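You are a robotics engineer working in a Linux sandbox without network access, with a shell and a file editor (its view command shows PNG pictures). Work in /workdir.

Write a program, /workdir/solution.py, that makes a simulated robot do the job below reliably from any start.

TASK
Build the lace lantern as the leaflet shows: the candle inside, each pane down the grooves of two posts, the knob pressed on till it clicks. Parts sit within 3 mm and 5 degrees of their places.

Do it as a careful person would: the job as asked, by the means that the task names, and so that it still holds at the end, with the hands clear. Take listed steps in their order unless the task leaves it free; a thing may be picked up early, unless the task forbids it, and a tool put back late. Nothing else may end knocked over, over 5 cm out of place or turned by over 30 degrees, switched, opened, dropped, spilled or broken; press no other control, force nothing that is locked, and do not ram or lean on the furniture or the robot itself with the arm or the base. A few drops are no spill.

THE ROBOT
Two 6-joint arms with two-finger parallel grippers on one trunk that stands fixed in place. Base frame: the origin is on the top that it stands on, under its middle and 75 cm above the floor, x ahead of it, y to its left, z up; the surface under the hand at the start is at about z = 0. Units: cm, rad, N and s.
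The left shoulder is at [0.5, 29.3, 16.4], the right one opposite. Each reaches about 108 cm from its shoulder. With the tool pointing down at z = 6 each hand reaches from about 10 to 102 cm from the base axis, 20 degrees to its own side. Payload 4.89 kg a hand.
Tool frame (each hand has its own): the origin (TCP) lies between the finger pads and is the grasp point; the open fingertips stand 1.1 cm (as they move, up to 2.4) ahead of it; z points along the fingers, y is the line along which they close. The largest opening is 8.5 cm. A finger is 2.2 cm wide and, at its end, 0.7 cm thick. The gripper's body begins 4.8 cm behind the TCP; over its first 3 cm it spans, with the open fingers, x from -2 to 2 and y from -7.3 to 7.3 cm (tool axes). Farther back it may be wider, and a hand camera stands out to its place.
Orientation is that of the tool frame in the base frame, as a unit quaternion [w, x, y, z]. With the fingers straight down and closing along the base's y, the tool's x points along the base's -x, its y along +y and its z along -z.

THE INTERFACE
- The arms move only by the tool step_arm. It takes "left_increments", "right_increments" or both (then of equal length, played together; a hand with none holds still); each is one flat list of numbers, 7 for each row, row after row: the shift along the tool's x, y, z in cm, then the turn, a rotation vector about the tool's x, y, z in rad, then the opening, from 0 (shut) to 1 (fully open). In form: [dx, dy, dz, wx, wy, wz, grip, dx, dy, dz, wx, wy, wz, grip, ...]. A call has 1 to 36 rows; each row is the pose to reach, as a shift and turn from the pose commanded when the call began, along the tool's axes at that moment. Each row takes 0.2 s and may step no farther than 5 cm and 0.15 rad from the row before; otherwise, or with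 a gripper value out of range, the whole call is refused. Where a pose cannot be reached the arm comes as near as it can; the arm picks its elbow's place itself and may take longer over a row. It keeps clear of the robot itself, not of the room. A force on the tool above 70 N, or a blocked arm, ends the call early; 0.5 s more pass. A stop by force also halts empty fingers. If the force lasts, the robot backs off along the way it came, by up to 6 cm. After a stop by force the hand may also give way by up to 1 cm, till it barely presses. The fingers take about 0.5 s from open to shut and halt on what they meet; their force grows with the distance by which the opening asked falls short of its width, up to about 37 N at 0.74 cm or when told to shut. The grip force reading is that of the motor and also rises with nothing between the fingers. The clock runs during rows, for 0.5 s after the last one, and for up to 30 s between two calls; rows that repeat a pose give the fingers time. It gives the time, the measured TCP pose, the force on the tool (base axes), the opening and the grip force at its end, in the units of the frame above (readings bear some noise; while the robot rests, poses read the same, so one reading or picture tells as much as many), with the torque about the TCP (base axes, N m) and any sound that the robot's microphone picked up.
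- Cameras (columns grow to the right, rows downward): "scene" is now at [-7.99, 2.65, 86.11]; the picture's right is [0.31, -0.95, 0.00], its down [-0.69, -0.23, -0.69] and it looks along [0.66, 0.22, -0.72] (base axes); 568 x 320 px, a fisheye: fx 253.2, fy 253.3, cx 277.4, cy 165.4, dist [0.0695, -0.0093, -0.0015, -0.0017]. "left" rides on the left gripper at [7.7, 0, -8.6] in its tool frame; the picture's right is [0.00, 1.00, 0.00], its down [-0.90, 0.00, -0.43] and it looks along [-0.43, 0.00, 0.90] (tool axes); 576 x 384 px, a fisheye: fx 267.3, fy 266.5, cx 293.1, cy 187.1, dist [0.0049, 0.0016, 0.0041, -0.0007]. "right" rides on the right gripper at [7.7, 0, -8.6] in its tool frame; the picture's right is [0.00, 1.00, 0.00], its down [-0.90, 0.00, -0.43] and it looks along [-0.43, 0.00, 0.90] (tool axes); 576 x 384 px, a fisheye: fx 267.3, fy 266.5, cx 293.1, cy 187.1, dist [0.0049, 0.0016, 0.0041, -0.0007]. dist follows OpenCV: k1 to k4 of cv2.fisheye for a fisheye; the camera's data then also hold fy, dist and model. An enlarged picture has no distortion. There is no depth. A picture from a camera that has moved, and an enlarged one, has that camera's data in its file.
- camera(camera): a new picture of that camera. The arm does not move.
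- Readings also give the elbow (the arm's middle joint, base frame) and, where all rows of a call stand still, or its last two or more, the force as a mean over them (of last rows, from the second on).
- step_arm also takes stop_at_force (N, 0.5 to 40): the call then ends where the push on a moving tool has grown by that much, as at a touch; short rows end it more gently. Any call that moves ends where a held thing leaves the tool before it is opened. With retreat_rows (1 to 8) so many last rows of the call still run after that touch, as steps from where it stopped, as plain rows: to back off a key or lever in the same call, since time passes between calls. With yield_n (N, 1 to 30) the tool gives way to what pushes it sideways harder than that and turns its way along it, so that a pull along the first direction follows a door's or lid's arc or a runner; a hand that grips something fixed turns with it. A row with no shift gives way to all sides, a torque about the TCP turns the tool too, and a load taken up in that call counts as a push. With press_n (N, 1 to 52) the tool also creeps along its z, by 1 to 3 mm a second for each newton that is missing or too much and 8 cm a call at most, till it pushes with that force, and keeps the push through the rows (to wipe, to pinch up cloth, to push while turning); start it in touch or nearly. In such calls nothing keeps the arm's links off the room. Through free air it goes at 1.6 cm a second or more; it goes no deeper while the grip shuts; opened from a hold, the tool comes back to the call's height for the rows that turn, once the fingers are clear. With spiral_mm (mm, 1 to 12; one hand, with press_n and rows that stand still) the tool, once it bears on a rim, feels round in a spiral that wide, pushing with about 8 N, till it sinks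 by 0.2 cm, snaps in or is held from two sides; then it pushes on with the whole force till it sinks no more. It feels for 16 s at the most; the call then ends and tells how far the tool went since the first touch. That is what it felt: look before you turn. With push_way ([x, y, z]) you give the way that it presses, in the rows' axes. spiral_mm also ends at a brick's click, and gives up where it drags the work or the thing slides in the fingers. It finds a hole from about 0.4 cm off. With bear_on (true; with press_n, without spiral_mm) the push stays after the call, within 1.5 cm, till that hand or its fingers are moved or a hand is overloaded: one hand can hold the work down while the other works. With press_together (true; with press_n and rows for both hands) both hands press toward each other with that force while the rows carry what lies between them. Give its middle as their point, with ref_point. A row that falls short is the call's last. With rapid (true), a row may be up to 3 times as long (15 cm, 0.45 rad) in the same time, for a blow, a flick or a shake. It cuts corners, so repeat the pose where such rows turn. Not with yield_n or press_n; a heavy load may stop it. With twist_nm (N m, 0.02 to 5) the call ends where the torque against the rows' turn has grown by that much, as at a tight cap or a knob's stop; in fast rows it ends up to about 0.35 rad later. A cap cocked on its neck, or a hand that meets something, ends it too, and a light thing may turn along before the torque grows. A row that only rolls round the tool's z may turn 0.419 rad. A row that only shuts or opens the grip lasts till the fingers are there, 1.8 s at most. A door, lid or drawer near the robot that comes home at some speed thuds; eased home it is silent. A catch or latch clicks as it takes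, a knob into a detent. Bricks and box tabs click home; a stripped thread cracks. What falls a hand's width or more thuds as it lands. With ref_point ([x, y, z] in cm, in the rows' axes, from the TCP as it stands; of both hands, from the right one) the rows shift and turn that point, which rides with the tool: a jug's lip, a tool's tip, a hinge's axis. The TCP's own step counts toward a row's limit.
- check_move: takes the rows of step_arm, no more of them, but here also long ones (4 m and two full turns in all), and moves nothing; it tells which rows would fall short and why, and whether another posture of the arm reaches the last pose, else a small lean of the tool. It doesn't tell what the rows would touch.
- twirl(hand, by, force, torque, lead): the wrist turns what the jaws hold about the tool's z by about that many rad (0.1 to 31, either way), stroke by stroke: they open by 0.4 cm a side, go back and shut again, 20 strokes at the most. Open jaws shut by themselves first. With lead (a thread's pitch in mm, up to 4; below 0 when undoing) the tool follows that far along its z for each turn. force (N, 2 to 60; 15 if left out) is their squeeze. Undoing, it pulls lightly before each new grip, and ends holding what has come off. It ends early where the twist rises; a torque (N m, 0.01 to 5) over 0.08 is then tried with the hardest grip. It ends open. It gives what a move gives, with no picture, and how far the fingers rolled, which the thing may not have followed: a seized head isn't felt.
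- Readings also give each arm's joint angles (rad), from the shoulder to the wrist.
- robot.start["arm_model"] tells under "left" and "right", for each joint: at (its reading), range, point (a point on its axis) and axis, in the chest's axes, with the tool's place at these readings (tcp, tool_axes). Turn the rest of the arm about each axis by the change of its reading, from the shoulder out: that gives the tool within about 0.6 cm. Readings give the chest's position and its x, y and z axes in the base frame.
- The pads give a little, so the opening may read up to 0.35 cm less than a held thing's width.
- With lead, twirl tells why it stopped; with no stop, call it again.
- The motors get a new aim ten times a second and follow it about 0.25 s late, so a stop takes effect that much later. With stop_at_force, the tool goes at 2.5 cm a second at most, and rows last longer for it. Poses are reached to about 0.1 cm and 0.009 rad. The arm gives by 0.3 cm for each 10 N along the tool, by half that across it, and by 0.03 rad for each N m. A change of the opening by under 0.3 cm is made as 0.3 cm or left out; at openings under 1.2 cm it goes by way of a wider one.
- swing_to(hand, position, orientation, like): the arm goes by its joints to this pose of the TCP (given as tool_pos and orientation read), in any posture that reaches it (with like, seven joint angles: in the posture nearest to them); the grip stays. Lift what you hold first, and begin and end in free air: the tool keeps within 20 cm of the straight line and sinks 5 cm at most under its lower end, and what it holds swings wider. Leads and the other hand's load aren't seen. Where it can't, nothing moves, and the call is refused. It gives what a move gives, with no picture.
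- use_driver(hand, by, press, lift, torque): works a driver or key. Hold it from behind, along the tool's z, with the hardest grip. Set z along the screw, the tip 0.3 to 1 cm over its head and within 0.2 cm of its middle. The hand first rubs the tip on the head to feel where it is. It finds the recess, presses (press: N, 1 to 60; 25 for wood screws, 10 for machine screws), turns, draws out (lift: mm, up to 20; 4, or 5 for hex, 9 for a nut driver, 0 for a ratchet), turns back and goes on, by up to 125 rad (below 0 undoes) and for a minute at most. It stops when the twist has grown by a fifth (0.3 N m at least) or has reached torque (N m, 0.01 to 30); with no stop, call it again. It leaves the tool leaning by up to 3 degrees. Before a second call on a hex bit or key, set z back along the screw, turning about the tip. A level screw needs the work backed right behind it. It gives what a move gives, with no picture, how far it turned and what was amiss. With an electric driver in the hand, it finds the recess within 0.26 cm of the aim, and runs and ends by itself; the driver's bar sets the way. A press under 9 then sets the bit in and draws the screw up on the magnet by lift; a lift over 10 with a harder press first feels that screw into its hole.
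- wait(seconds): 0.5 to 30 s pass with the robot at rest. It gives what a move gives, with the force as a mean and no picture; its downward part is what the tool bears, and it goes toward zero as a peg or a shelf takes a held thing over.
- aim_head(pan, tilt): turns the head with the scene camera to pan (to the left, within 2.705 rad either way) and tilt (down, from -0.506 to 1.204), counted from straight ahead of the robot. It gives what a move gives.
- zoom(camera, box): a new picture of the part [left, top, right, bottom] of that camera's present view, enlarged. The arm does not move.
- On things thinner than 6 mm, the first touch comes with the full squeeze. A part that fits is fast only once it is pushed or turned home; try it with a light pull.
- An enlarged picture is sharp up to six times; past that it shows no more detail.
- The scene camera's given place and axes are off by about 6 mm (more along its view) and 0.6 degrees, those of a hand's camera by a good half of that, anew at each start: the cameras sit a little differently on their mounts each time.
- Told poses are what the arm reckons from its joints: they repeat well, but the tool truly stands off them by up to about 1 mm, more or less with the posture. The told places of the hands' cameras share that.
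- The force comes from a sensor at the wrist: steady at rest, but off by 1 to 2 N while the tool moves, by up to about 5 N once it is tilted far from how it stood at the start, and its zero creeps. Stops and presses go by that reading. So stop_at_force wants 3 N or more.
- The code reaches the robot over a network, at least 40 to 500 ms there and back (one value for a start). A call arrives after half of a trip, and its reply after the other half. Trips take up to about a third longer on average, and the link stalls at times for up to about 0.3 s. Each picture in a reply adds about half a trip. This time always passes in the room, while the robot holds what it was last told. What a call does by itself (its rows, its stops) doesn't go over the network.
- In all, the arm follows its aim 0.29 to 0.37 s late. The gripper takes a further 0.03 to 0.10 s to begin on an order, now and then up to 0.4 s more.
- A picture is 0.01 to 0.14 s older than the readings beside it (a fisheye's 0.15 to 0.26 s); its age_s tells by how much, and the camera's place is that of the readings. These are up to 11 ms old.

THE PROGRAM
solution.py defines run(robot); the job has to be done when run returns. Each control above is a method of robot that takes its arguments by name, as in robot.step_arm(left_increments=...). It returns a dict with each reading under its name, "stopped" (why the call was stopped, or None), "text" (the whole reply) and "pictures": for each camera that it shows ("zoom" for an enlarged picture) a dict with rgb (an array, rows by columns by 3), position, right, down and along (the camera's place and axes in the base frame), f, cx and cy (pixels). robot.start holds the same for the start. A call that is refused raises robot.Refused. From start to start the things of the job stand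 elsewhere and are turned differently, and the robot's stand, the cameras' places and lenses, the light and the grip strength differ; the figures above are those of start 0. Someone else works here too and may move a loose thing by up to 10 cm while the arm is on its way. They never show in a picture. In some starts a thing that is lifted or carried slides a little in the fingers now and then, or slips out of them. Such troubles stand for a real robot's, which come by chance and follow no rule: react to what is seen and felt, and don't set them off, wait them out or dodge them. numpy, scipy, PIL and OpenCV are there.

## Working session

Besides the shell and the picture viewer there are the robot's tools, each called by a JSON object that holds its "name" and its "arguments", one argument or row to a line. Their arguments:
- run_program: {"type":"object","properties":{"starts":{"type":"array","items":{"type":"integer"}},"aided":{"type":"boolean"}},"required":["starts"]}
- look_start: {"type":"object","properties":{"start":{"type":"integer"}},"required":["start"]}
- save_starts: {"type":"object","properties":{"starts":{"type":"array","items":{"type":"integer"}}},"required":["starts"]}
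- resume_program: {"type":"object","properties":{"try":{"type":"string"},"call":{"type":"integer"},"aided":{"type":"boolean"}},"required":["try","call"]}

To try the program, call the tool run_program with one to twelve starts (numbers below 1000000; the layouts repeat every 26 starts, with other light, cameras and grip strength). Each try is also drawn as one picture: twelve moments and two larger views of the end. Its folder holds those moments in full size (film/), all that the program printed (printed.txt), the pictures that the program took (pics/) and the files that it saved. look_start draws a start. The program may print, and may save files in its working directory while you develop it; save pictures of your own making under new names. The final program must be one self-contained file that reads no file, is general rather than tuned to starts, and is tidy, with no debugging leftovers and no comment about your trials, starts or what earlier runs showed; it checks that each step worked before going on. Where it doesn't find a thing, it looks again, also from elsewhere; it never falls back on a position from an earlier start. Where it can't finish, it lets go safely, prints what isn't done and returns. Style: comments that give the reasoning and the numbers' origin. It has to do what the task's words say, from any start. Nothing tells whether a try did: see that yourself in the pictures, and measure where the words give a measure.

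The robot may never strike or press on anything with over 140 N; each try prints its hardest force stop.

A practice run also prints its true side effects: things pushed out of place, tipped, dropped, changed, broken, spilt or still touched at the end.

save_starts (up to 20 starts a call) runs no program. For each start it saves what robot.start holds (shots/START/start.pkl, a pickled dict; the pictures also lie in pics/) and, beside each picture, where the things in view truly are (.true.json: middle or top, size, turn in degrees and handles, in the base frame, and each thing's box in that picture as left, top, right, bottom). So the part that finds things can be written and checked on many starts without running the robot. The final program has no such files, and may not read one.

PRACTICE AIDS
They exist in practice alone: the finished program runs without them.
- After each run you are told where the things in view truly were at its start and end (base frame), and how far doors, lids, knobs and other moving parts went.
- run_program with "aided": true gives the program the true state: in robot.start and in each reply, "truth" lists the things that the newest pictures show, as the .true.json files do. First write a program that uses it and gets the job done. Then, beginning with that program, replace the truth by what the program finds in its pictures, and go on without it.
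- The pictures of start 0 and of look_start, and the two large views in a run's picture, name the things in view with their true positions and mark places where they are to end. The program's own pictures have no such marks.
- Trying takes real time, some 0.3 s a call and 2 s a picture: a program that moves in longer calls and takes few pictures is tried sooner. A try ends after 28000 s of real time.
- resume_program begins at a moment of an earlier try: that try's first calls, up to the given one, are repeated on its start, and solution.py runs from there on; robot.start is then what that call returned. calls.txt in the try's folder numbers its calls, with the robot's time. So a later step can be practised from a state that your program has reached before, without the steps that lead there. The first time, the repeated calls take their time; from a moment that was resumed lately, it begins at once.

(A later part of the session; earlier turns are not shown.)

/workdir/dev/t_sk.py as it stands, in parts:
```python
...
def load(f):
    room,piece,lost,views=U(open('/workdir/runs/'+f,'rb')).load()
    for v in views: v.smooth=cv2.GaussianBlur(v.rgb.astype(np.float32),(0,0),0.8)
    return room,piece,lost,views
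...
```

{"name": "run_program", "arguments": {
  "starts": [214,215,216,217,218,219,220,221,222,223,224,225]
}}

```text
start 214: the program ran to its end; ended at 541 s after 353 calls; force stops 0; side effects: none; picture: runs/046_start214/film.png
truly, at the start (base frame, cm): lantern base middle [17.1, -19.0, 1.1], turned -3.0 degrees; candle cup middle [9.3, 3.8, 0.9], turned 158.0 degrees; flameless candle middle [45.8, 26.7, 3.2], turned 77.0 degrees; corner post middle [23.4, 4.3, 8.0], turned -67.0 degrees; lace pane middle [31.5, -34.3, 6.6], turned -46.0 degrees; corner post middle [28.9, 6.7, 8.0], turned 23.0 degrees; lace pane middle [34.7, -31.1, 6.6], turned -46.0 degrees; corner post middle [25.7, -1.2, 8.0], turned -67.0 degrees; lace pane middle [38.0, -28.0, 6.6], turned -46.0 degrees; corner post middle [31.3, 1.2, 8.0], turned -157.0 degrees; lace pane middle [41.2, -24.9, 6.6], turned -46.0 degrees; top frame middle [39.5, 9.6, 0.6], turned -75.0 degrees; lantern roof middle [30.1, -59.0, 3.5], turned -42.0 degrees; roof knob middle [33.9, -46.0, 1.6], turned 24.0 degrees; leaflet middle [61.5, -9.4, 13.3], turned -87.0 degrees; post board middle [27.3, 2.7, 1.1], turned -67.0 degrees
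truly, at the end (base frame, cm): lantern base middle [17.1, -19.0, 1.1], turned -3.0 degrees; candle cup middle [17.1, -19.1, 2.5], turned 4.0 degrees; flameless candle middle [17.1, -19.1, 5.6], turned 14.0 degrees; corner post middle [22.1, -24.5, 8.0], turned 88.0 degrees; lace pane middle [16.9, -24.2, 8.2], turned -2.0 degrees; corner post middle [11.7, -24.0, 8.0], turned -3.0 degrees; lace pane middle [17.4, -13.9, 8.2], turned -3.0 degrees; corner post middle [12.2, -13.6, 8.0], turned -93.0 degrees; corner post middle [22.5, -14.1, 8.0], turned 178.0 degrees; lace pane middle [11.9, -18.8, 8.2], turned -92.0 degrees; top frame middle [17.1, -19.1, 14.8], turned -93.0 degrees; lantern roof middle [17.1, -19.1, 18.1], turned -3.0 degrees; roof knob middle [17.1, -19.1, 22.2], turned 22.0 degrees; pane rack middle [36.3, -29.6, 1.5], turned -46.0 degrees; post board middle [27.3, 2.8, 1.1], turned -67.0 degrees
Trying again: the roof isn't where it was.
The lantern is built, and the knob has clicked.

start 215: the program ran to its end; ended at 474 s after 324 calls; force stops 0; side effects: none; picture: runs/046_start215/film.png
truly, at the start (base frame, cm): lantern base middle [30.5, -4.2, 1.1], turned -79.0 degrees; candle cup middle [16.8, 29.5, 0.9], turned 104.0 degrees; flameless candle middle [13.3, -10.3, 3.2], turned 18.0 degrees; corner post middle [18.9, 16.1, 8.0], turned -59.0 degrees; lace pane middle [27.7, -25.4, 6.6], turned -76.0 degrees; corner post middle [24.1, 19.2, 8.0], turned 31.0 degrees; lace pane middle [32.1, -24.3, 6.6], turned -76.0 degrees; corner post middle [22.0, 11.0, 8.0], turned -59.0 degrees; lace pane middle [36.5, -23.2, 6.6], turned -76.0 degrees; corner post middle [27.2, 14.1, 8.0], turned -149.0 degrees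; lace pane middle [40.8, -22.1, 6.6], turned -76.0 degrees; top frame middle [36.5, 30.2, 0.6], turned -110.0 degrees; lantern roof middle [39.3, -44.1, 3.5], turned -144.0 degrees; roof knob middle [8.9, -22.4, 1.6], turned -167.0 degrees; leaflet middle [59.9, 0.8, 13.3], turned -74.0 degrees; post board middle [23.1, 15.1, 1.1], turned -59.0 degrees
truly, at the end (base frame, cm): lantern base middle [30.5, -4.2, 1.1], turned -79.0 degrees; corner post middle [36.6, -8.4, 8.0], turned 101.0 degrees; lace pane middle [31.5, -9.3, 8.2], turned 11.0 degrees; corner post middle [26.4, -10.3, 8.0], turned 11.0 degrees; lace pane middle [29.5, 0.9, 8.2], turned 11.0 degrees; corner post middle [24.4, -0.1, 8.0], turned -79.0 degrees; lace pane middle [25.3, -5.2, 8.2], turned -79.0 degrees; corner post middle [34.6, 1.9, 8.0], turned -169.0 degrees; lace pane middle [35.6, -3.2, 8.2], turned -79.0 degrees; top frame middle [30.5, -4.2, 14.8], turned -169.0 degrees; lantern roof middle [30.5, -4.2, 18.1], turned -79.0 degrees; roof knob middle [30.5, -4.2, 22.2], turned -126.0 degrees; leaflet middle [59.9, 0.8, 13.3], turned -74.0 degrees; pane rack middle [34.4, -23.8, 1.5], turned -76.0 degrees; post board middle [23.0, 15.2, 1.1], turned -59.0 degrees
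The lantern is built, and the knob has clicked.

start 216: the program ran to its end; ended at 550 s after 341 calls; force stops 0; side effects: none; picture: runs/046_start216/film.png
truly, at the start (base frame, cm): lantern base middle [19.6, -19.0, 1.1], turned 117.0 degrees; candle cup middle [26.4, 21.0, 0.9], turned 163.0 degrees; flameless candle middle [12.2, 9.7, 3.2], turned 70.0 degrees; corner post middle [25.0, 3.5, 8.0], turned -77.0 degrees; lace pane middle [29.2, -31.5, 6.6], turned -89.0 degrees; corner post middle [30.8, 4.8, 8.0], turned 13.0 degrees; lace pane middle [33.7, -31.4, 6.6], turned -89.0 degrees; corner post middle [26.3, -2.4, 8.0], turned -77.0 degrees; lace pane middle [38.2, -31.3, 6.6], turned -89.0 degrees; corner post middle [32.1, -1.1, 8.0], turned -167.0 degrees; lace pane middle [42.7, -31.3, 6.6], turned -89.0 degrees; top frame middle [41.7, 6.0, 0.6], turned -79.0 degrees; lantern roof middle [42.5, -52.4, 3.5], turned -82.0 degrees; roof knob middle [27.6, -41.9, 1.6], turned -76.0 degrees; leaflet middle [62.7, -13.5, 13.3], turned -84.0 degrees; post board middle [28.6, 1.2, 1.1], turned -77.0 degrees
truly, at the end (base frame, cm): lantern base middle [19.6, -19.0, 1.1], turned 117.0 degrees; candle cup middle [19.5, -19.0, 2.5], turned 122.0 degrees; flameless candle middle [19.5, -19.1, 5.6], turned 64.0 degrees; corner post middle [26.6, -21.3, 8.0], turned 117.0 degrees; lace pane middle [24.1, -16.7, 8.2], turned -63.0 degrees; corner post middle [17.3, -26.0, 8.0], turned 27.0 degrees; lace pane middle [14.9, -21.4, 8.2], turned -63.0 degrees; corner post middle [12.5, -16.8, 8.0], turned -63.0 degrees; lace pane middle [17.2, -14.4, 8.2], turned -153.0 degrees; corner post middle [21.8, -12.0, 8.0],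 turned -153.0 degrees; top frame middle [19.6, -19.1, 14.8], turned 27.0 degrees; lantern roof middle [19.6, -19.1, 18.1], turned -153.0 degrees; roof knob middle [19.6, -19.1, 22.2], turned -79.0 degrees; pane rack middle [35.9, -31.4, 1.5], turned -89.0 degrees; post board middle [28.6, 1.2, 1.1], turned -77.0 degrees
Trying again: the fingers missed the frame.
Trying again: the frame isn't where it was.
The lantern is built, and the knob has clicked.

start 217: the program ran to its end; ended at 563 s after 338 calls; force stops 0; side effects: none; picture: runs/046_start217/film.png
truly, at the start (base frame, cm): lantern base middle [30.5, -11.3, 1.1], turned -79.0 degrees; candle cup middle [25.9, 33.9, 0.9], turned -158.0 degrees; flameless candle middle [7.9, 27.5, 3.2], turned -157.0 degrees; corner post middle [15.1, 9.2, 8.0], turned -81.0 degrees; lace pane middle [24.0, -37.5, 6.6], turned -57.0 degrees; corner post middle [21.0, 10.1, 8.0], turned 9.0 degrees; lace pane middle [27.8, -35.1, 6.6], turned -57.0 degrees; corner post middle [16.0, 3.3, 8.0], turned -81.0 degrees; lace pane middle [31.5, -32.6, 6.6], turned -57.0 degrees; corner post middle [21.9, 4.2, 8.0], turned -171.0 degrees; lace pane middle [35.3, -30.2, 6.6], turned -57.0 degrees; top frame middle [39.4, 21.7, 0.6], turned 31.0 degrees; lantern roof middle [43.6, -42.5, 3.5], turned 70.0 degrees; roof knob middle [19.7, -48.0, 1.6], turned -13.0 degrees; leaflet middle [53.5, -8.8, 13.3], turned -88.0 degrees; pane rack middle [29.6, -33.9, 1.5], turned -57.0 degrees
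truly, at the end (base frame, cm): lantern base middle [30.5, -11.5, 1.1], turned -79.0 degrees; candle cup middle [30.4, -11.6, 2.5], turned 160.0 degrees; corner post middle [34.6, -5.4, 8.0], turned -168.0 degrees; lace pane middle [25.4, -12.5, 8.2], turned 101.0 degrees; corner post middle [26.4, -17.6, 8.0], turned 11.0 degrees; lace pane middle [35.6, -10.4, 8.2], turned -79.0 degrees; corner post middle [24.4, -7.4, 8.0], turned -78.0 degrees; lace pane middle [31.4, -16.5, 8.2], turned 11.0 degrees; corner post middle [36.6, -15.6, 8.0], turned 101.0 degrees; lace pane middle [29.5, -6.4, 8.2], turned 11.0 degrees; top frame middle [30.5, -11.5, 14.8], turned 11.0 degrees; lantern roof middle [30.5, -11.4, 18.1], turned 101.0 degrees; roof knob middle [30.5, -11.4, 22.2], turned 58.0 degrees; leaflet middle [53.5, -8.8, 13.3], turned -88.0 degrees; post board middle [18.4, 6.7, 1.1], turned -81.0 degrees
Trying again: the cup isn't where it was.
The lantern is built, and the knob has clicked.

start 218: the program ran to its end; ended at 518 s after 349 calls; force stops 0; side effects: none; picture: runs/046_start218/film.png
truly, at the start (base frame, cm): lantern base middle [30.5, -4.2, 1.1], turned -79.0 degrees; candle cup middle [19.0, 28.9, 0.9], turned -175.0 degrees; flameless candle middle [41.5, 34.0, 3.2], turned 111.0 degrees; corner post middle [12.2, 13.3, 8.0], turned -46.0 degrees; lace pane middle [17.1, -24.5, 6.6], turned -60.0 degrees; corner post middle [16.5, 17.5, 8.0], turned 44.0 degrees; lace pane middle [21.0, -22.3, 6.6], turned -60.0 degrees; corner post middle [16.4, 9.0, 8.0], turned -46.0 degrees; lace pane middle [24.9, -20.0, 6.6], turned -60.0 degrees; corner post middle [20.7, 13.2, 8.0], turned -136.0 degrees;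 lace pane middle [28.8, -17.7, 6.6], turned -60.0 degrees; top frame middle [38.2, 16.6, 0.6], turned -79.0 degrees; lantern roof middle [37.3, -42.4, 3.5], turned 120.0 degrees; roof knob middle [43.5, -22.1, 1.6], turned 140.0 degrees; leaflet middle [59.0, 4.8, 13.3], turned -84.0 degrees
truly, at the end (base frame, cm): lantern base middle [30.5, -4.2, 1.1], turned -79.0 degrees; flameless candle middle [30.4, -4.1, 5.6], turned 91.0 degrees; corner post middle [36.6, -8.3, 8.0], turned 101.0 degrees; corner post middle [26.4, -10.3, 8.0], turned 11.0 degrees; corner post middle [24.4, -0.1, 8.0], turned -79.0 degrees; lace pane middle [25.3, -5.3, 8.2], turned -79.0 degrees; corner post middle [34.7, 1.9, 8.0], turned -169.0 degrees; lace pane middle [35.6, -3.2, 8.2], turned -79.0 degrees; top frame middle [30.6, -4.2, 14.8], turned -79.0 degrees; lantern roof middle [30.5, -4.1, 18.1], turned -169.0 degrees; roof knob middle [30.5, -4.1, 22.2], turned -179.0 degrees; pane rack middle [22.7, -21.4, 1.5], turned -60.0 degrees; leaflet middle [59.0, 4.8, 13.3], turned -84.0 degrees; post board middle [16.5, 13.3, 1.1], turned -46.0 degrees
Trying again: the roof left the fingers.
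The lantern is built, and the knob has clicked.

start 219: the program ran to its end; ended at 472 s after 322 calls; force stops 0; side effects: none; picture: runs/046_start219/film.png
truly, at the start (base frame, cm): lantern base middle [27.0, -7.8, 1.1], turned -79.0 degrees; candle cup middle [17.9, 34.8, 0.9], turned -159.0 degrees; flameless candle middle [43.3, 29.6, 3.2], turned -10.0 degrees; corner post middle [14.8, 16.6, 8.0], turned -90.0 degrees; lace pane middle [14.8, -24.7, 6.6], turned -102.0 degrees; corner post middle [20.8, 16.6, 8.0], turned 0.0 degrees; lace pane middle [19.2, -25.7, 6.6], turned -102.0 degrees; corner post middle [14.8, 10.6, 8.0], turned -90.0 degrees; lace pane middle [23.6, -26.7, 6.6], turned -102.0 degrees; corner post middle [20.8, 10.6, 8.0], turned 180.0 degrees; lace pane middle [28.0, -27.7, 6.6], turned -102.0 degrees; top frame middle [34.6, 13.1, 0.6], turned -79.0 degrees; lantern roof middle [38.7, -34.5, 3.5], turned -138.0 degrees; roof knob middle [25.6, -38.7, 1.6], turned 76.0 degrees; leaflet middle [57.1, -1.6, 13.3], turned -77.0 degrees
truly, at the end (base frame, cm): lantern base middle [27.0, -7.8, 1.1], turned -79.0 degrees; candle cup middle [27.0, -7.8, 2.5], turned -178.0 degrees; flameless candle middle [27.1, -7.8, 5.6], turned -29.0 degrees; corner post middle [33.1, -11.9, 8.0], turned 101.0 degrees; lace pane middle [28.0, -12.8, 8.2], turned -169.0 degrees; corner post middle [22.9, -13.9, 8.0], turned 11.0 degrees; lace pane middle [26.1, -2.6, 8.2], turned -169.0 degrees; corner post middle [20.9, -3.6, 8.0], turned -79.0 degrees; lace pane middle [21.9, -8.7, 8.2], turned -79.0 degrees; corner post middle [31.1, -1.7, 8.0], turned -169.0 degrees; lace pane middle [32.1, -6.8, 8.2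], turned -79.0 degrees; top frame middle [27.1, -7.8, 14.8], turned -79.0 degrees; lantern roof middle [27.1, -7.8, 18.1], turned -79.0 degrees; roof knob middle [27.1, -7.8, 22.2], turned 87.0 degrees; leaflet middle [57.1, -1.6, 13.3], turned -77.0 degrees; pane rack middle [21.3, -26.2, 1.5], turned -103.0 degrees
The lantern is built, and the knob has clicked.

start 220: the program ran to its end; ended at 607 s after 339 calls; force stops 0; side effects: none; picture: runs/046_start220/film.png
truly, at the start (base frame, cm): lantern base middle [13.7, -10.7, 1.1], turned 41.0 degrees; candle cup middle [29.9, 30.0, 0.9], turned -146.0 degrees; flameless candle middle [7.1, 24.0, 3.2], turned -151.0 degrees; corner post middle [17.3, 10.4, 8.0], turned -68.0 degrees; lace pane middle [30.7, -28.7, 6.6], turned -42.0 degrees; corner post middle [22.9, 12.7, 8.0], turned 22.0 degrees; lace pane middle [33.7, -25.4, 6.6], turned -42.0 degrees; corner post middle [19.6, 4.9, 8.0], turned -68.0 degrees; lace pane middle [36.7, -22.0, 6.6], turned -42.0 degrees; corner post middle [25.1, 7.1, 8.0], turned -158.0 degrees; lace pane middle [39.7, -18.7, 6.6], turned -42.0 degrees; top frame middle [38.5, 2.0, 0.6], turned -77.0 degrees; lantern roof middle [41.4, -43.9, 3.5], turned -80.0 degrees; roof knob middle [49.6, -32.4, 1.6], turned -95.0 degrees; leaflet middle [60.3, -4.8, 13.3], turned -78.0 degrees; post board middle [21.2, 8.8, 1.1], turned -68.0 degrees
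truly, at the end (base frame, cm): lantern base middle [13.7, -10.7, 1.1], turned 41.0 degrees; candle cup middle [13.6, -10.8, 2.5], turned 135.0 degrees; flameless candle middle [13.6, -10.8, 5.6], turned -170.0 degrees; corner post middle [6.3, -10.3, 8.0], turned -49.0 degrees; lace pane middle [9.8, -14.2, 8.2], turned -48.0 degrees; corner post middle [13.2, -18.1, 8.0], turned 41.0 degrees; lace pane middle [17.6, -7.3, 8.2], turned -48.0 degrees; corner post middle [21.0, -11.2, 8.0], turned 132.0 degrees; lace pane middle [10.3, -6.9, 8.2], turned -139.0 degrees; corner post middle [14.1, -3.4, 8.0], turned -138.0 degrees; lace pane middle [17.1, -14.7, 8.2], turned -139.0 degrees; top frame middle [13.6, -10.7, 14.8], turned -139.0 degrees; lantern roof middle [13.6, -10.8, 18.1], turned -139.0 degrees; roof knob middle [13.6, -10.8, 22.2], turned -113.0 degrees; post board middle [21.2, 8.8, 1.1], turned -68.0 degrees
The lantern is built, and the knob has clicked.

start 221: the program ran to its end; ended at 629 s after 373 calls; force stops 0; side effects: none; picture: runs/046_start221/film.png
truly, at the start (base frame, cm): lantern base middle [30.5, 2.8, 1.1], turned -79.0 degrees; candle cup middle [18.3, 32.6, 0.9], turned -80.0 degrees; flameless candle middle [49.4, 42.6, 3.2], turned 179.0 degrees; corner post middle [13.6, 18.9, 8.0], turned -98.0 degrees; lace pane middle [29.8, -24.8, 6.6], turned -48.0 degrees; corner post middle [19.5, 18.1, 8.0], turned -8.0 degrees; lace pane middle [33.1, -21.8, 6.6], turned -48.0 degrees; corner post middle [12.7, 13.0, 8.0], turned -98.0 degrees; lace pane middle [36.5, -18.8, 6.6], turned -48.0 degrees; corner post middle [18.7, 12.1, 8.0], turned 172.0 degrees; lace pane middle [39.8, -15.8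, 6.6], turned -48.0 degrees; top frame middle [38.2, 23.7, 0.6], turned -79.0 degrees; lantern roof middle [23.2, -38.5, 3.5], turned -178.0 degrees; roof knob middle [35.4, -32.1, 1.6], turned -103.0 degrees; leaflet middle [58.1, 5.2, 13.3], turned -81.0 degrees; pane rack middle [34.8, -20.3, 1.5], turned -48.0 degrees
truly, at the end (base frame, cm): lantern base middle [30.5, 2.8, 1.1], turned -79.0 degrees; candle cup middle [30.6, 2.8, 2.5], turned -100.0 degrees; flameless candle middle [30.6, 2.8, 5.6], turned 130.0 degrees; corner post middle [36.6, -1.3, 8.0], turned 101.0 degrees; corner post middle [26.4, -3.3, 8.0], turned 11.0 degrees; corner post middle [24.4, 6.9, 8.0], turned -79.0 degrees; corner post middle [34.6, 8.9, 8.0], turned -169.0 degrees; lace pane middle [25.5, 1.9, 8.2], turned -79.0 degrees; top frame middle [30.5, 2.8, 14.8], turned -79.0 degrees; lantern roof middle [30.5, 2.8, 18.1], turned -169.0 degrees; roof knob middle [30.5, 2.8, 22.2], turned -92.0 degrees; leaflet middle [58.1, 5.2, 13.3], turned -81.0 degrees; post board middle [16.2, 15.5, 1.1], turned -98.0 degrees
The lantern is built, and the knob has clicked.

start 222: the program ran to its end; ended at 530 s after 325 calls; force stops 0; side effects: none; picture: runs/046_start222/film.png
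truly, at the start (base frame, cm): lantern base middle [30.5, -11.3, 1.1], turned -79.0 degrees; candle cup middle [34.1, 30.9, 0.9], turned 179.0 degrees; flameless candle middle [9.2, 15.6, 3.2], turned 80.0 degrees; corner post middle [14.8, 8.4, 8.0], turned -83.0 degrees; lace pane middle [32.9, -26.6, 6.6], turned -95.0 degrees; corner post middle [20.8, 9.2, 8.0], turned 7.0 degrees; lace pane middle [37.4, -26.9, 6.6], turned -95.0 degrees; corner post middle [15.6, 2.5, 8.0], turned -83.0 degrees; lace pane middle [41.9, -27.3, 6.6], turned -95.0 degrees; corner post middle [21.5, 3.3, 8.0], turned -173.0 degrees; lace pane middle [46.4, -27.6, 6.6], turned -95.0 degrees; top frame middle [38.2, 9.6, 0.6], turned -79.0 degrees; lantern roof middle [44.6, -47.1, 3.5], turned -134.0 degrees; roof knob middle [25.5, -35.4, 1.6], turned -151.0 degrees; leaflet middle [59.7, -1.7, 13.3], turned -73.0 degrees; pane rack middle [39.7, -27.1, 1.5], turned -95.0 degrees
truly, at the end (base frame, cm): lantern base middle [30.5, -11.3, 1.1], turned -79.0 degrees; candle cup middle [30.6, -11.3, 2.5], turned 161.0 degrees; flameless candle middle [30.5, -11.3, 5.6], turned 31.0 degrees; corner post middle [24.4, -7.2, 8.0], turned -79.0 degrees; lace pane middle [31.6, -16.4, 8.2], turned 11.0 degrees; corner post middle [26.4, -17.4, 8.0], turned 11.0 degrees; lace pane middle [29.5, -6.2, 8.2], turned 11.0 degrees; corner post middle [36.6, -15.4, 8.0], turned 101.0 degrees; lace pane middle [35.7, -10.3, 8.2], turned -79.0 degrees; corner post middle [34.6, -5.2, 8.0], turned -168.0 degrees; lace pane middle [25.4, -12.2, 8.2], turned -79.0 degrees; top frame middle [30.6, -11.2, 14.8], turned -79.0 degrees; lantern roof middle [30.6, -11.2, 18.1], turned -79.0 degrees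; roof knob middle [30.6, -11.2, 22.2], turned -109.0 degrees; leaflet middle [42.6, 90.9, 13.3], turned -79.0 degrees; leaflet middle [59.7, -1.7, 13.3], turned -73.0 degrees
The lantern is built, and the knob has clicked.

start 223: the program ran to its end; ended at 527 s after 333 calls; force stops 0; side effects: none; picture: runs/046_start223/film.png
truly, at the start (base frame, cm): lantern base middle [16.1, -13.9, 1.1], turned -41.0 degrees; candle cup middle [14.5, 2.7, 0.9], turned -80.0 degrees; flameless candle middle [38.3, 38.5, 3.2], turned -74.0 degrees; corner post middle [17.5, 16.6, 8.0], turned -63.0 degrees; lace pane middle [30.6, -26.6, 6.6], turned -84.0 degrees; corner post middle [22.9, 19.4, 8.0], turned 27.0 degrees; lace pane middle [35.0, -26.2, 6.6], turned -84.0 degrees; corner post middle [20.3, 11.3, 8.0], turned -63.0 degrees; lace pane middle [39.5, -25.7, 6.6], turned -84.0 degrees; corner post middle [25.6, 14.0, 8.0], turned -153.0 degrees; lace pane middle [44.0, -25.3, 6.6], turned -84.0 degrees; top frame middle [38.2, 16.6, 0.6], turned -79.0 degrees; lantern roof middle [59.9, -40.3, 3.5], turned -47.0 degrees; roof knob middle [16.6, -38.3, 1.6], turned 9.0 degrees; leaflet middle [60.2, -0.8, 13.3], turned -81.0 degrees; pane rack middle [37.3, -26.0, 1.5], turned -84.0 degrees
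truly, at the end (base frame, cm): lantern base middle [16.1, -13.9, 1.1], turned -41.0 degrees; lace pane middle [20.1, -17.3, 8.2], turned -131.0 degrees; corner post middle [8.8, -14.5, 8.0], turned -41.0 degrees; corner post middle [16.7, -21.3, 8.0], turned 49.0 degrees; lace pane middle [12.8, -17.9, 8.2], turned -40.0 degrees; corner post middle [15.6, -6.6, 8.0], turned -131.0 degrees; lace pane middle [12.2, -10.5, 8.2], turned -131.0 degrees; top frame middle [16.2, -13.9, 14.8], turned -131.0 degrees; lantern roof middle [16.2, -13.9, 18.1], turned -131.0 degrees; roof knob middle [16.2, -13.9, 22.2], turned 5.0 degrees; pane rack middle [37.3, -26.0, 1.5], turned -84.0 degrees
Trying again: the knob isn't where it was.
The lantern is built, and the knob has clicked.

start 224: the program ran to its end; ended at 498 s after 331 calls; force stops 0; side effects: none; picture: runs/046_start224/film.png
truly, at the start (base frame, cm): lantern base middle [30.5, -4.2, 1.1], turned -79.0 degrees; candle cup middle [23.6, 37.4, 0.9], turned 127.0 degrees; flameless candle middle [9.3, 6.1, 3.2], turned -159.0 degrees; corner post middle [18.6, 18.6, 8.0], turned -88.0 degrees; lace pane middle [28.9, -27.2, 6.6], turned -44.0 degrees; corner post middle [24.6, 18.8, 8.0], turned 2.0 degrees; lace pane middle [32.0, -24.0, 6.6], turned -44.0 degrees; corner post middle [18.9, 12.6, 8.0], turned -88.0 degrees; lace pane middle [35.2, -20.8, 6.6], turned -44.0 degrees; corner post middle [24.9, 12.8, 8.0], turned -178.0 degrees; lace pane middle [38.3, -17.5, 6.6], turned -44.0 degrees; top frame middle [38.2, 16.6, 0.6], turned -79.0 degrees; lantern roof middle [46.3, -33.5, 3.5], turned -128.0 degrees; roof knob middle [15.6, -11.8, 1.6], turned 140.0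 degrees; leaflet middle [57.8, 6.1, 13.3], turned -88.0 degrees; pane rack middle [33.6, -22.4, 1.5], turned -44.0 degrees
truly, at the end (base frame, cm): lantern base middle [30.5, -4.2, 1.1], turned -79.0 degrees; flameless candle middle [30.6, -4.2, 5.6], turned -175.0 degrees; corner post middle [36.6, -8.3, 8.0], turned 101.0 degrees; lace pane middle [25.5, -5.1, 8.2], turned -79.0 degrees; corner post middle [26.4, -10.3, 8.0], turned 11.0 degrees; lace pane middle [35.7, -3.2, 8.2], turned -79.0 degrees; corner post middle [24.4, -0.1, 8.0], turned -79.0 degrees; lace pane middle [31.5, -9.3, 8.2], turned 11.0 degrees; corner post middle [34.6, 1.9, 8.0], turned -169.0 degrees; lace pane middle [29.5, 0.9, 8.2], turned 11.0 degrees; top frame middle [30.5, -4.2, 14.8], turned -79.0 degrees; lantern roof middle [30.6, -4.1, 18.1], turned -79.0 degrees; roof knob middle [30.6, -4.1, 22.2], turned 121.0 degrees; pane rack middle [33.6, -22.4, 1.5], turned -44.0 degrees; leaflet middle [57.8, 6.1, 13.3], turned -88.0 degrees; post board middle [21.8, 15.6, 1.1], turned -88.0 degrees
The lantern is built, and the knob has clicked.

start 225: the program ran to its end; ended at 547 s after 320 calls; force stops 0; side effects: none; picture: runs/046_start225/film.png
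truly, at the start (base frame, cm): lantern base middle [30.5, -11.3, 1.1], turned -79.0 degrees; candle cup middle [32.9, 32.1, 0.9], turned 149.0 degrees; flameless candle middle [26.4, 18.5, 3.2], turned 35.0 degrees; corner post middle [17.1, 11.5, 8.0], turned -106.0 degrees; lace pane middle [34.8, -32.0, 6.6], turned -75.0 degrees; corner post middle [22.9, 9.8, 8.0], turned -16.0 degrees; lace pane middle [39.2, -30.8, 6.6], turned -75.0 degrees; corner post middle [15.4, 5.7, 8.0], turned -106.0 degrees; lace pane middle [43.5, -29.7, 6.6], turned -75.0 degrees; corner post middle [21.2, 4.1, 8.0], turned 164.0 degrees; lace pane middle [47.9, -28.5, 6.6], turned -75.0 degrees; top frame middle [38.2, 9.6, 0.6], turned -79.0 degrees; lantern roof middle [44.9, -52.1, 3.5], turned 132.0 degrees; roof knob middle [23.3, -39.2, 1.6], turned 22.0 degrees; leaflet middle [59.6, -1.1, 13.3], turned -73.0 degrees; pane rack middle [41.3, -30.2, 1.5], turned -75.0 degrees
truly, at the end (base frame, cm): lantern base middle [30.5, -11.3, 1.1], turned -79.0 degrees; candle cup middle [30.5, -11.3, 2.5], turned 129.0 degrees; flameless candle middle [30.6, -11.4, 5.6], turned 17.0 degrees; corner post middle [26.4, -17.4, 8.0], turned 11.0 degrees; lace pane middle [31.5, -16.4, 8.2], turned 11.0 degrees; corner post middle [24.4, -7.2, 8.0], turned -78.0 degrees; lace pane middle [35.6, -10.3, 8.2], turned -79.0 degrees; lace pane middle [29.6, -6.2, 8.2], turned 11.0 degrees; corner post middle [36.6, -15.4, 8.0], turned 101.0 degrees; lace pane middle [25.4, -12.2, 8.2], turned -79.0 degrees; top frame middle [30.6, -11.3, 14.8], turned -79.0 degrees; lantern roof middle [30.6, -11.3, 18.1], turned -169.0 degrees; roof knob middle [30.6, -11.3, 22.2], turned 64.0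 degrees; leaflet middle [59.6, -1.1, 13.3], turned -73.0 degrees; post board middle [19.2, 7.9, 1.1], turned -106.0 degrees; pane rack middle [41.1, -30.3, 1.5], turned -75.0 degrees
The lantern is built, and the knob has clicked.
```

```bash
cd /workdir; cat dev/inside.py; ls runs/046_start214 runs/046_start214/film; python3 dev/inside.py 046 214,17.1,-19 215,30.5,-4.2 216,19.6,-19 217,30.5,-11.5 218,30.5,-4.2 221,30.5,2.8 223,16.1,-13.9 224,30.5,-4.2
```

```text
import sys, glob, json, numpy as np, cv2
# montage of the last zoom pictures aimed at the lantern
run = sys.argv[1]
bases = {}
for a in sys.argv[2:]:
    s, x, y = a.split(',')
    bases[s] = np.array([float(x), float(y)])
rows = []
for s, b in bases.items():
    d = f'runs/{run}_start{s}'
    picks = []
    for j in sorted(glob.glob(d + '/pics/*_zoom.json')):
        c = json.load(open(j))
        p = np.array(c['position']); 
        im = None
        P = np.r_[b, 9.0] - p
        u = c['f'] * (P @ np.array(c['right'])) / (P @ np.array(c['along'])) + c['cx']
        v = c['f'] * (P @ np.array(c['down'])) / (P @ np.array(c['along'])) + c['cy']
        im = cv2.imread(j[:-5] + '.png')
        h, w = im.shape[:2]
        if P @ np.array(c['along']) > 0 and 0.2 * w < u < 0.8 * w and 0.2 * h < v < 0.8 * h:
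            picks.append((j, im))
    picks = picks[-8:]
    row = []
    for j, im in picks:
        im = cv2.resize(im, (230, 230), interpolation=cv2.INTER_AREA)
        cv2.putText(im, s + ' ' + j.split('/')[-1][:3], (4, 16), 0, 0.5, (255, 0, 0), 2)
        row.append(im)
    while len(row) < 8: row.append(np.zeros((230, 230, 3), np.uint8))
    rows.append(np.hstack(row))
cv2.imwrite('dev/inside.png', np.vstack(rows))
runs/046_start214:
calls.txt
film
film.png
pics
printed.txt
solution.py

runs/046_start214/film:
00_0s.png
01_25s.png
02_51s.png
03_86s.png
04_124s.png
05_154s.png
06_184s.png
07_231s.png
08_290s.png
09_365s.png
10_452s.png
11_541s.png
```

View /workdir/dev/inside.png

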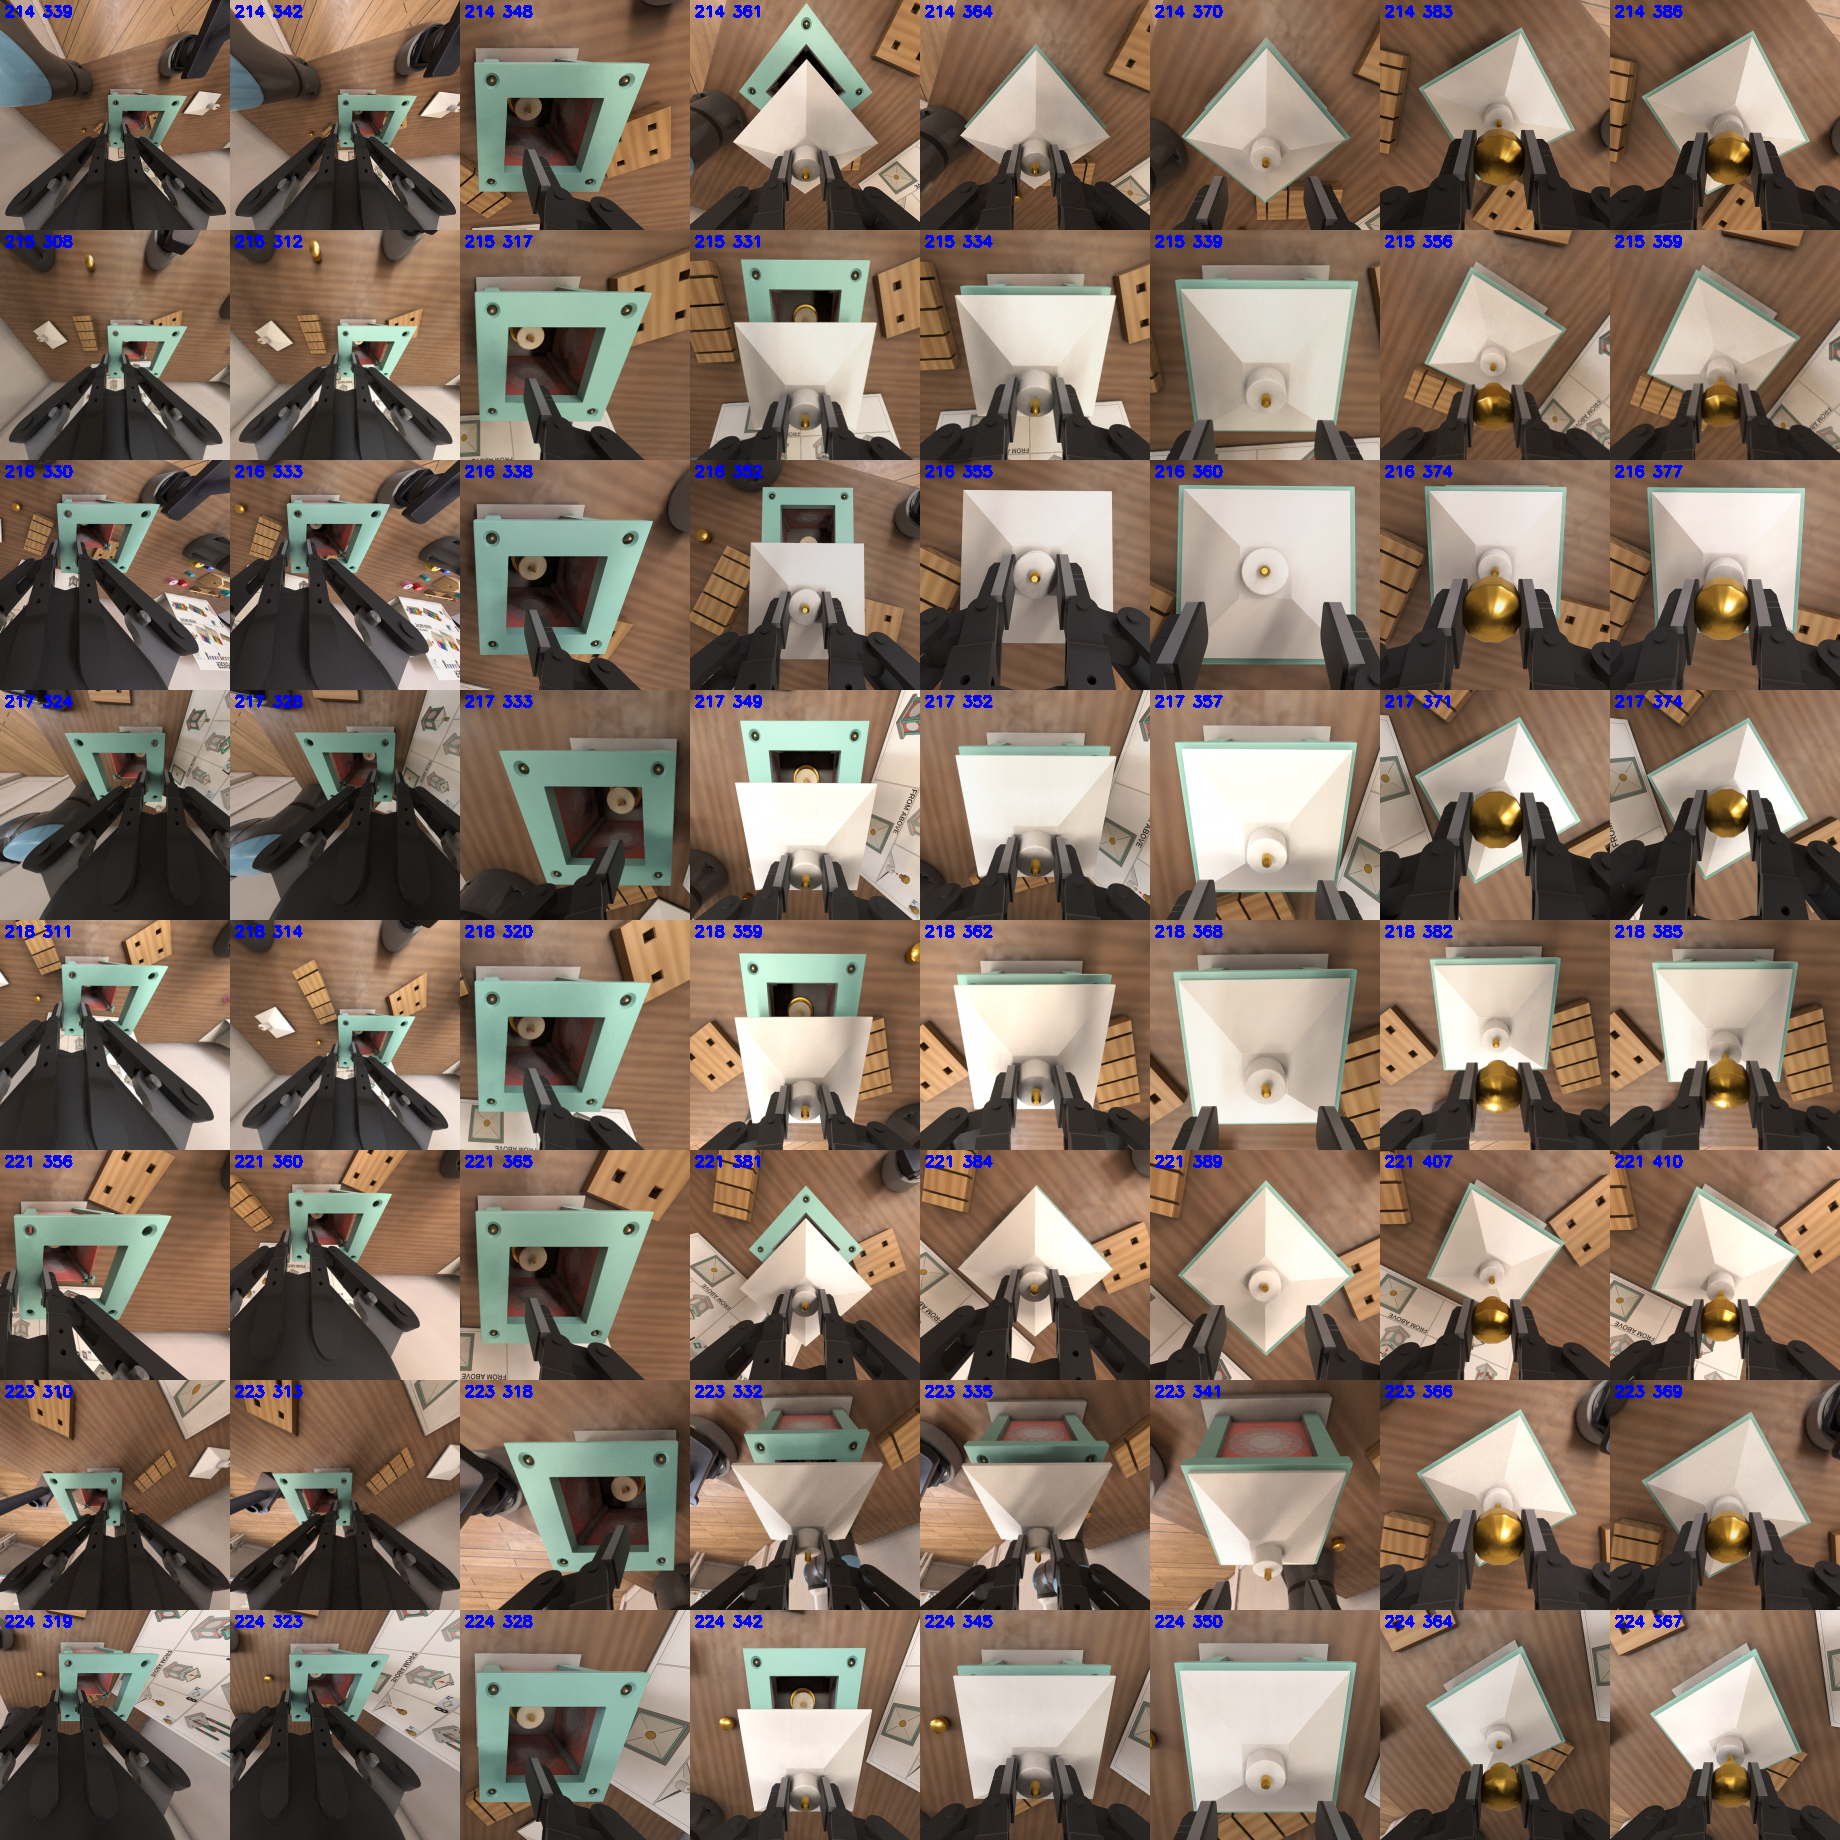

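```bash
cd /workdir; cat > dev/t_tmp2.py <<'E'
import glob,json,numpy as np,cv2
rows=[]
for s,b,last in ((214,(17.1,-19),339),(216,(19.6,-19),330),(218,(30.5,-4.2),311),(221,(30.5,2.8),356),(223,(16.1,-13.9),310)):
    picks=[]
    for j in sorted(glob.glob(f'runs/046_start{s}/pics/*_zoom.json')):
        n=int(j.split('/')[-1][:3])
        if n>=last: break
        c=json.load(open(j)); P=np.r_[b,7.0]-np.array(c['position'])
        im=cv2.imread(j[:-5]+'.png'); h,w=im.shape[:2]; d=P@np.array(c['along'])
        u=c['f']*(P@np.array(c['right']))/d+c['cx']; v=c['f']*(P@np.array(c['down']))/d+c['cy']
        if d>0 and 0.2*w<u<0.8*w and 0.2*h<v<0.8*h: picks.append((n,im))
    sel=[picks[3]]+picks[-3:]
    row=[]
    for n,im in sel:
        im=cv2.resize(im,(380,380),interpolation=cv2.INTER_AREA)
        im=(255*(im/255.)**0.7).astype(np.uint8)
        cv2.putText(im,f'{s} {n}',(4,16),0,0.5,(255,0,0),2); row.append(im)
    rows.append(np.hstack(row))
cv2.imwrite('dev/s2.png',np.vstack(rows))
E
python3 dev/t_tmp2.py; grep -n -i "thud\|left the\|slip" runs/046_start218/calls.txt runs/046_start218/printed.txt | head
```

```text
runs/046_start218/printed.txt:1:Trying again: the roof left the fingers.
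```

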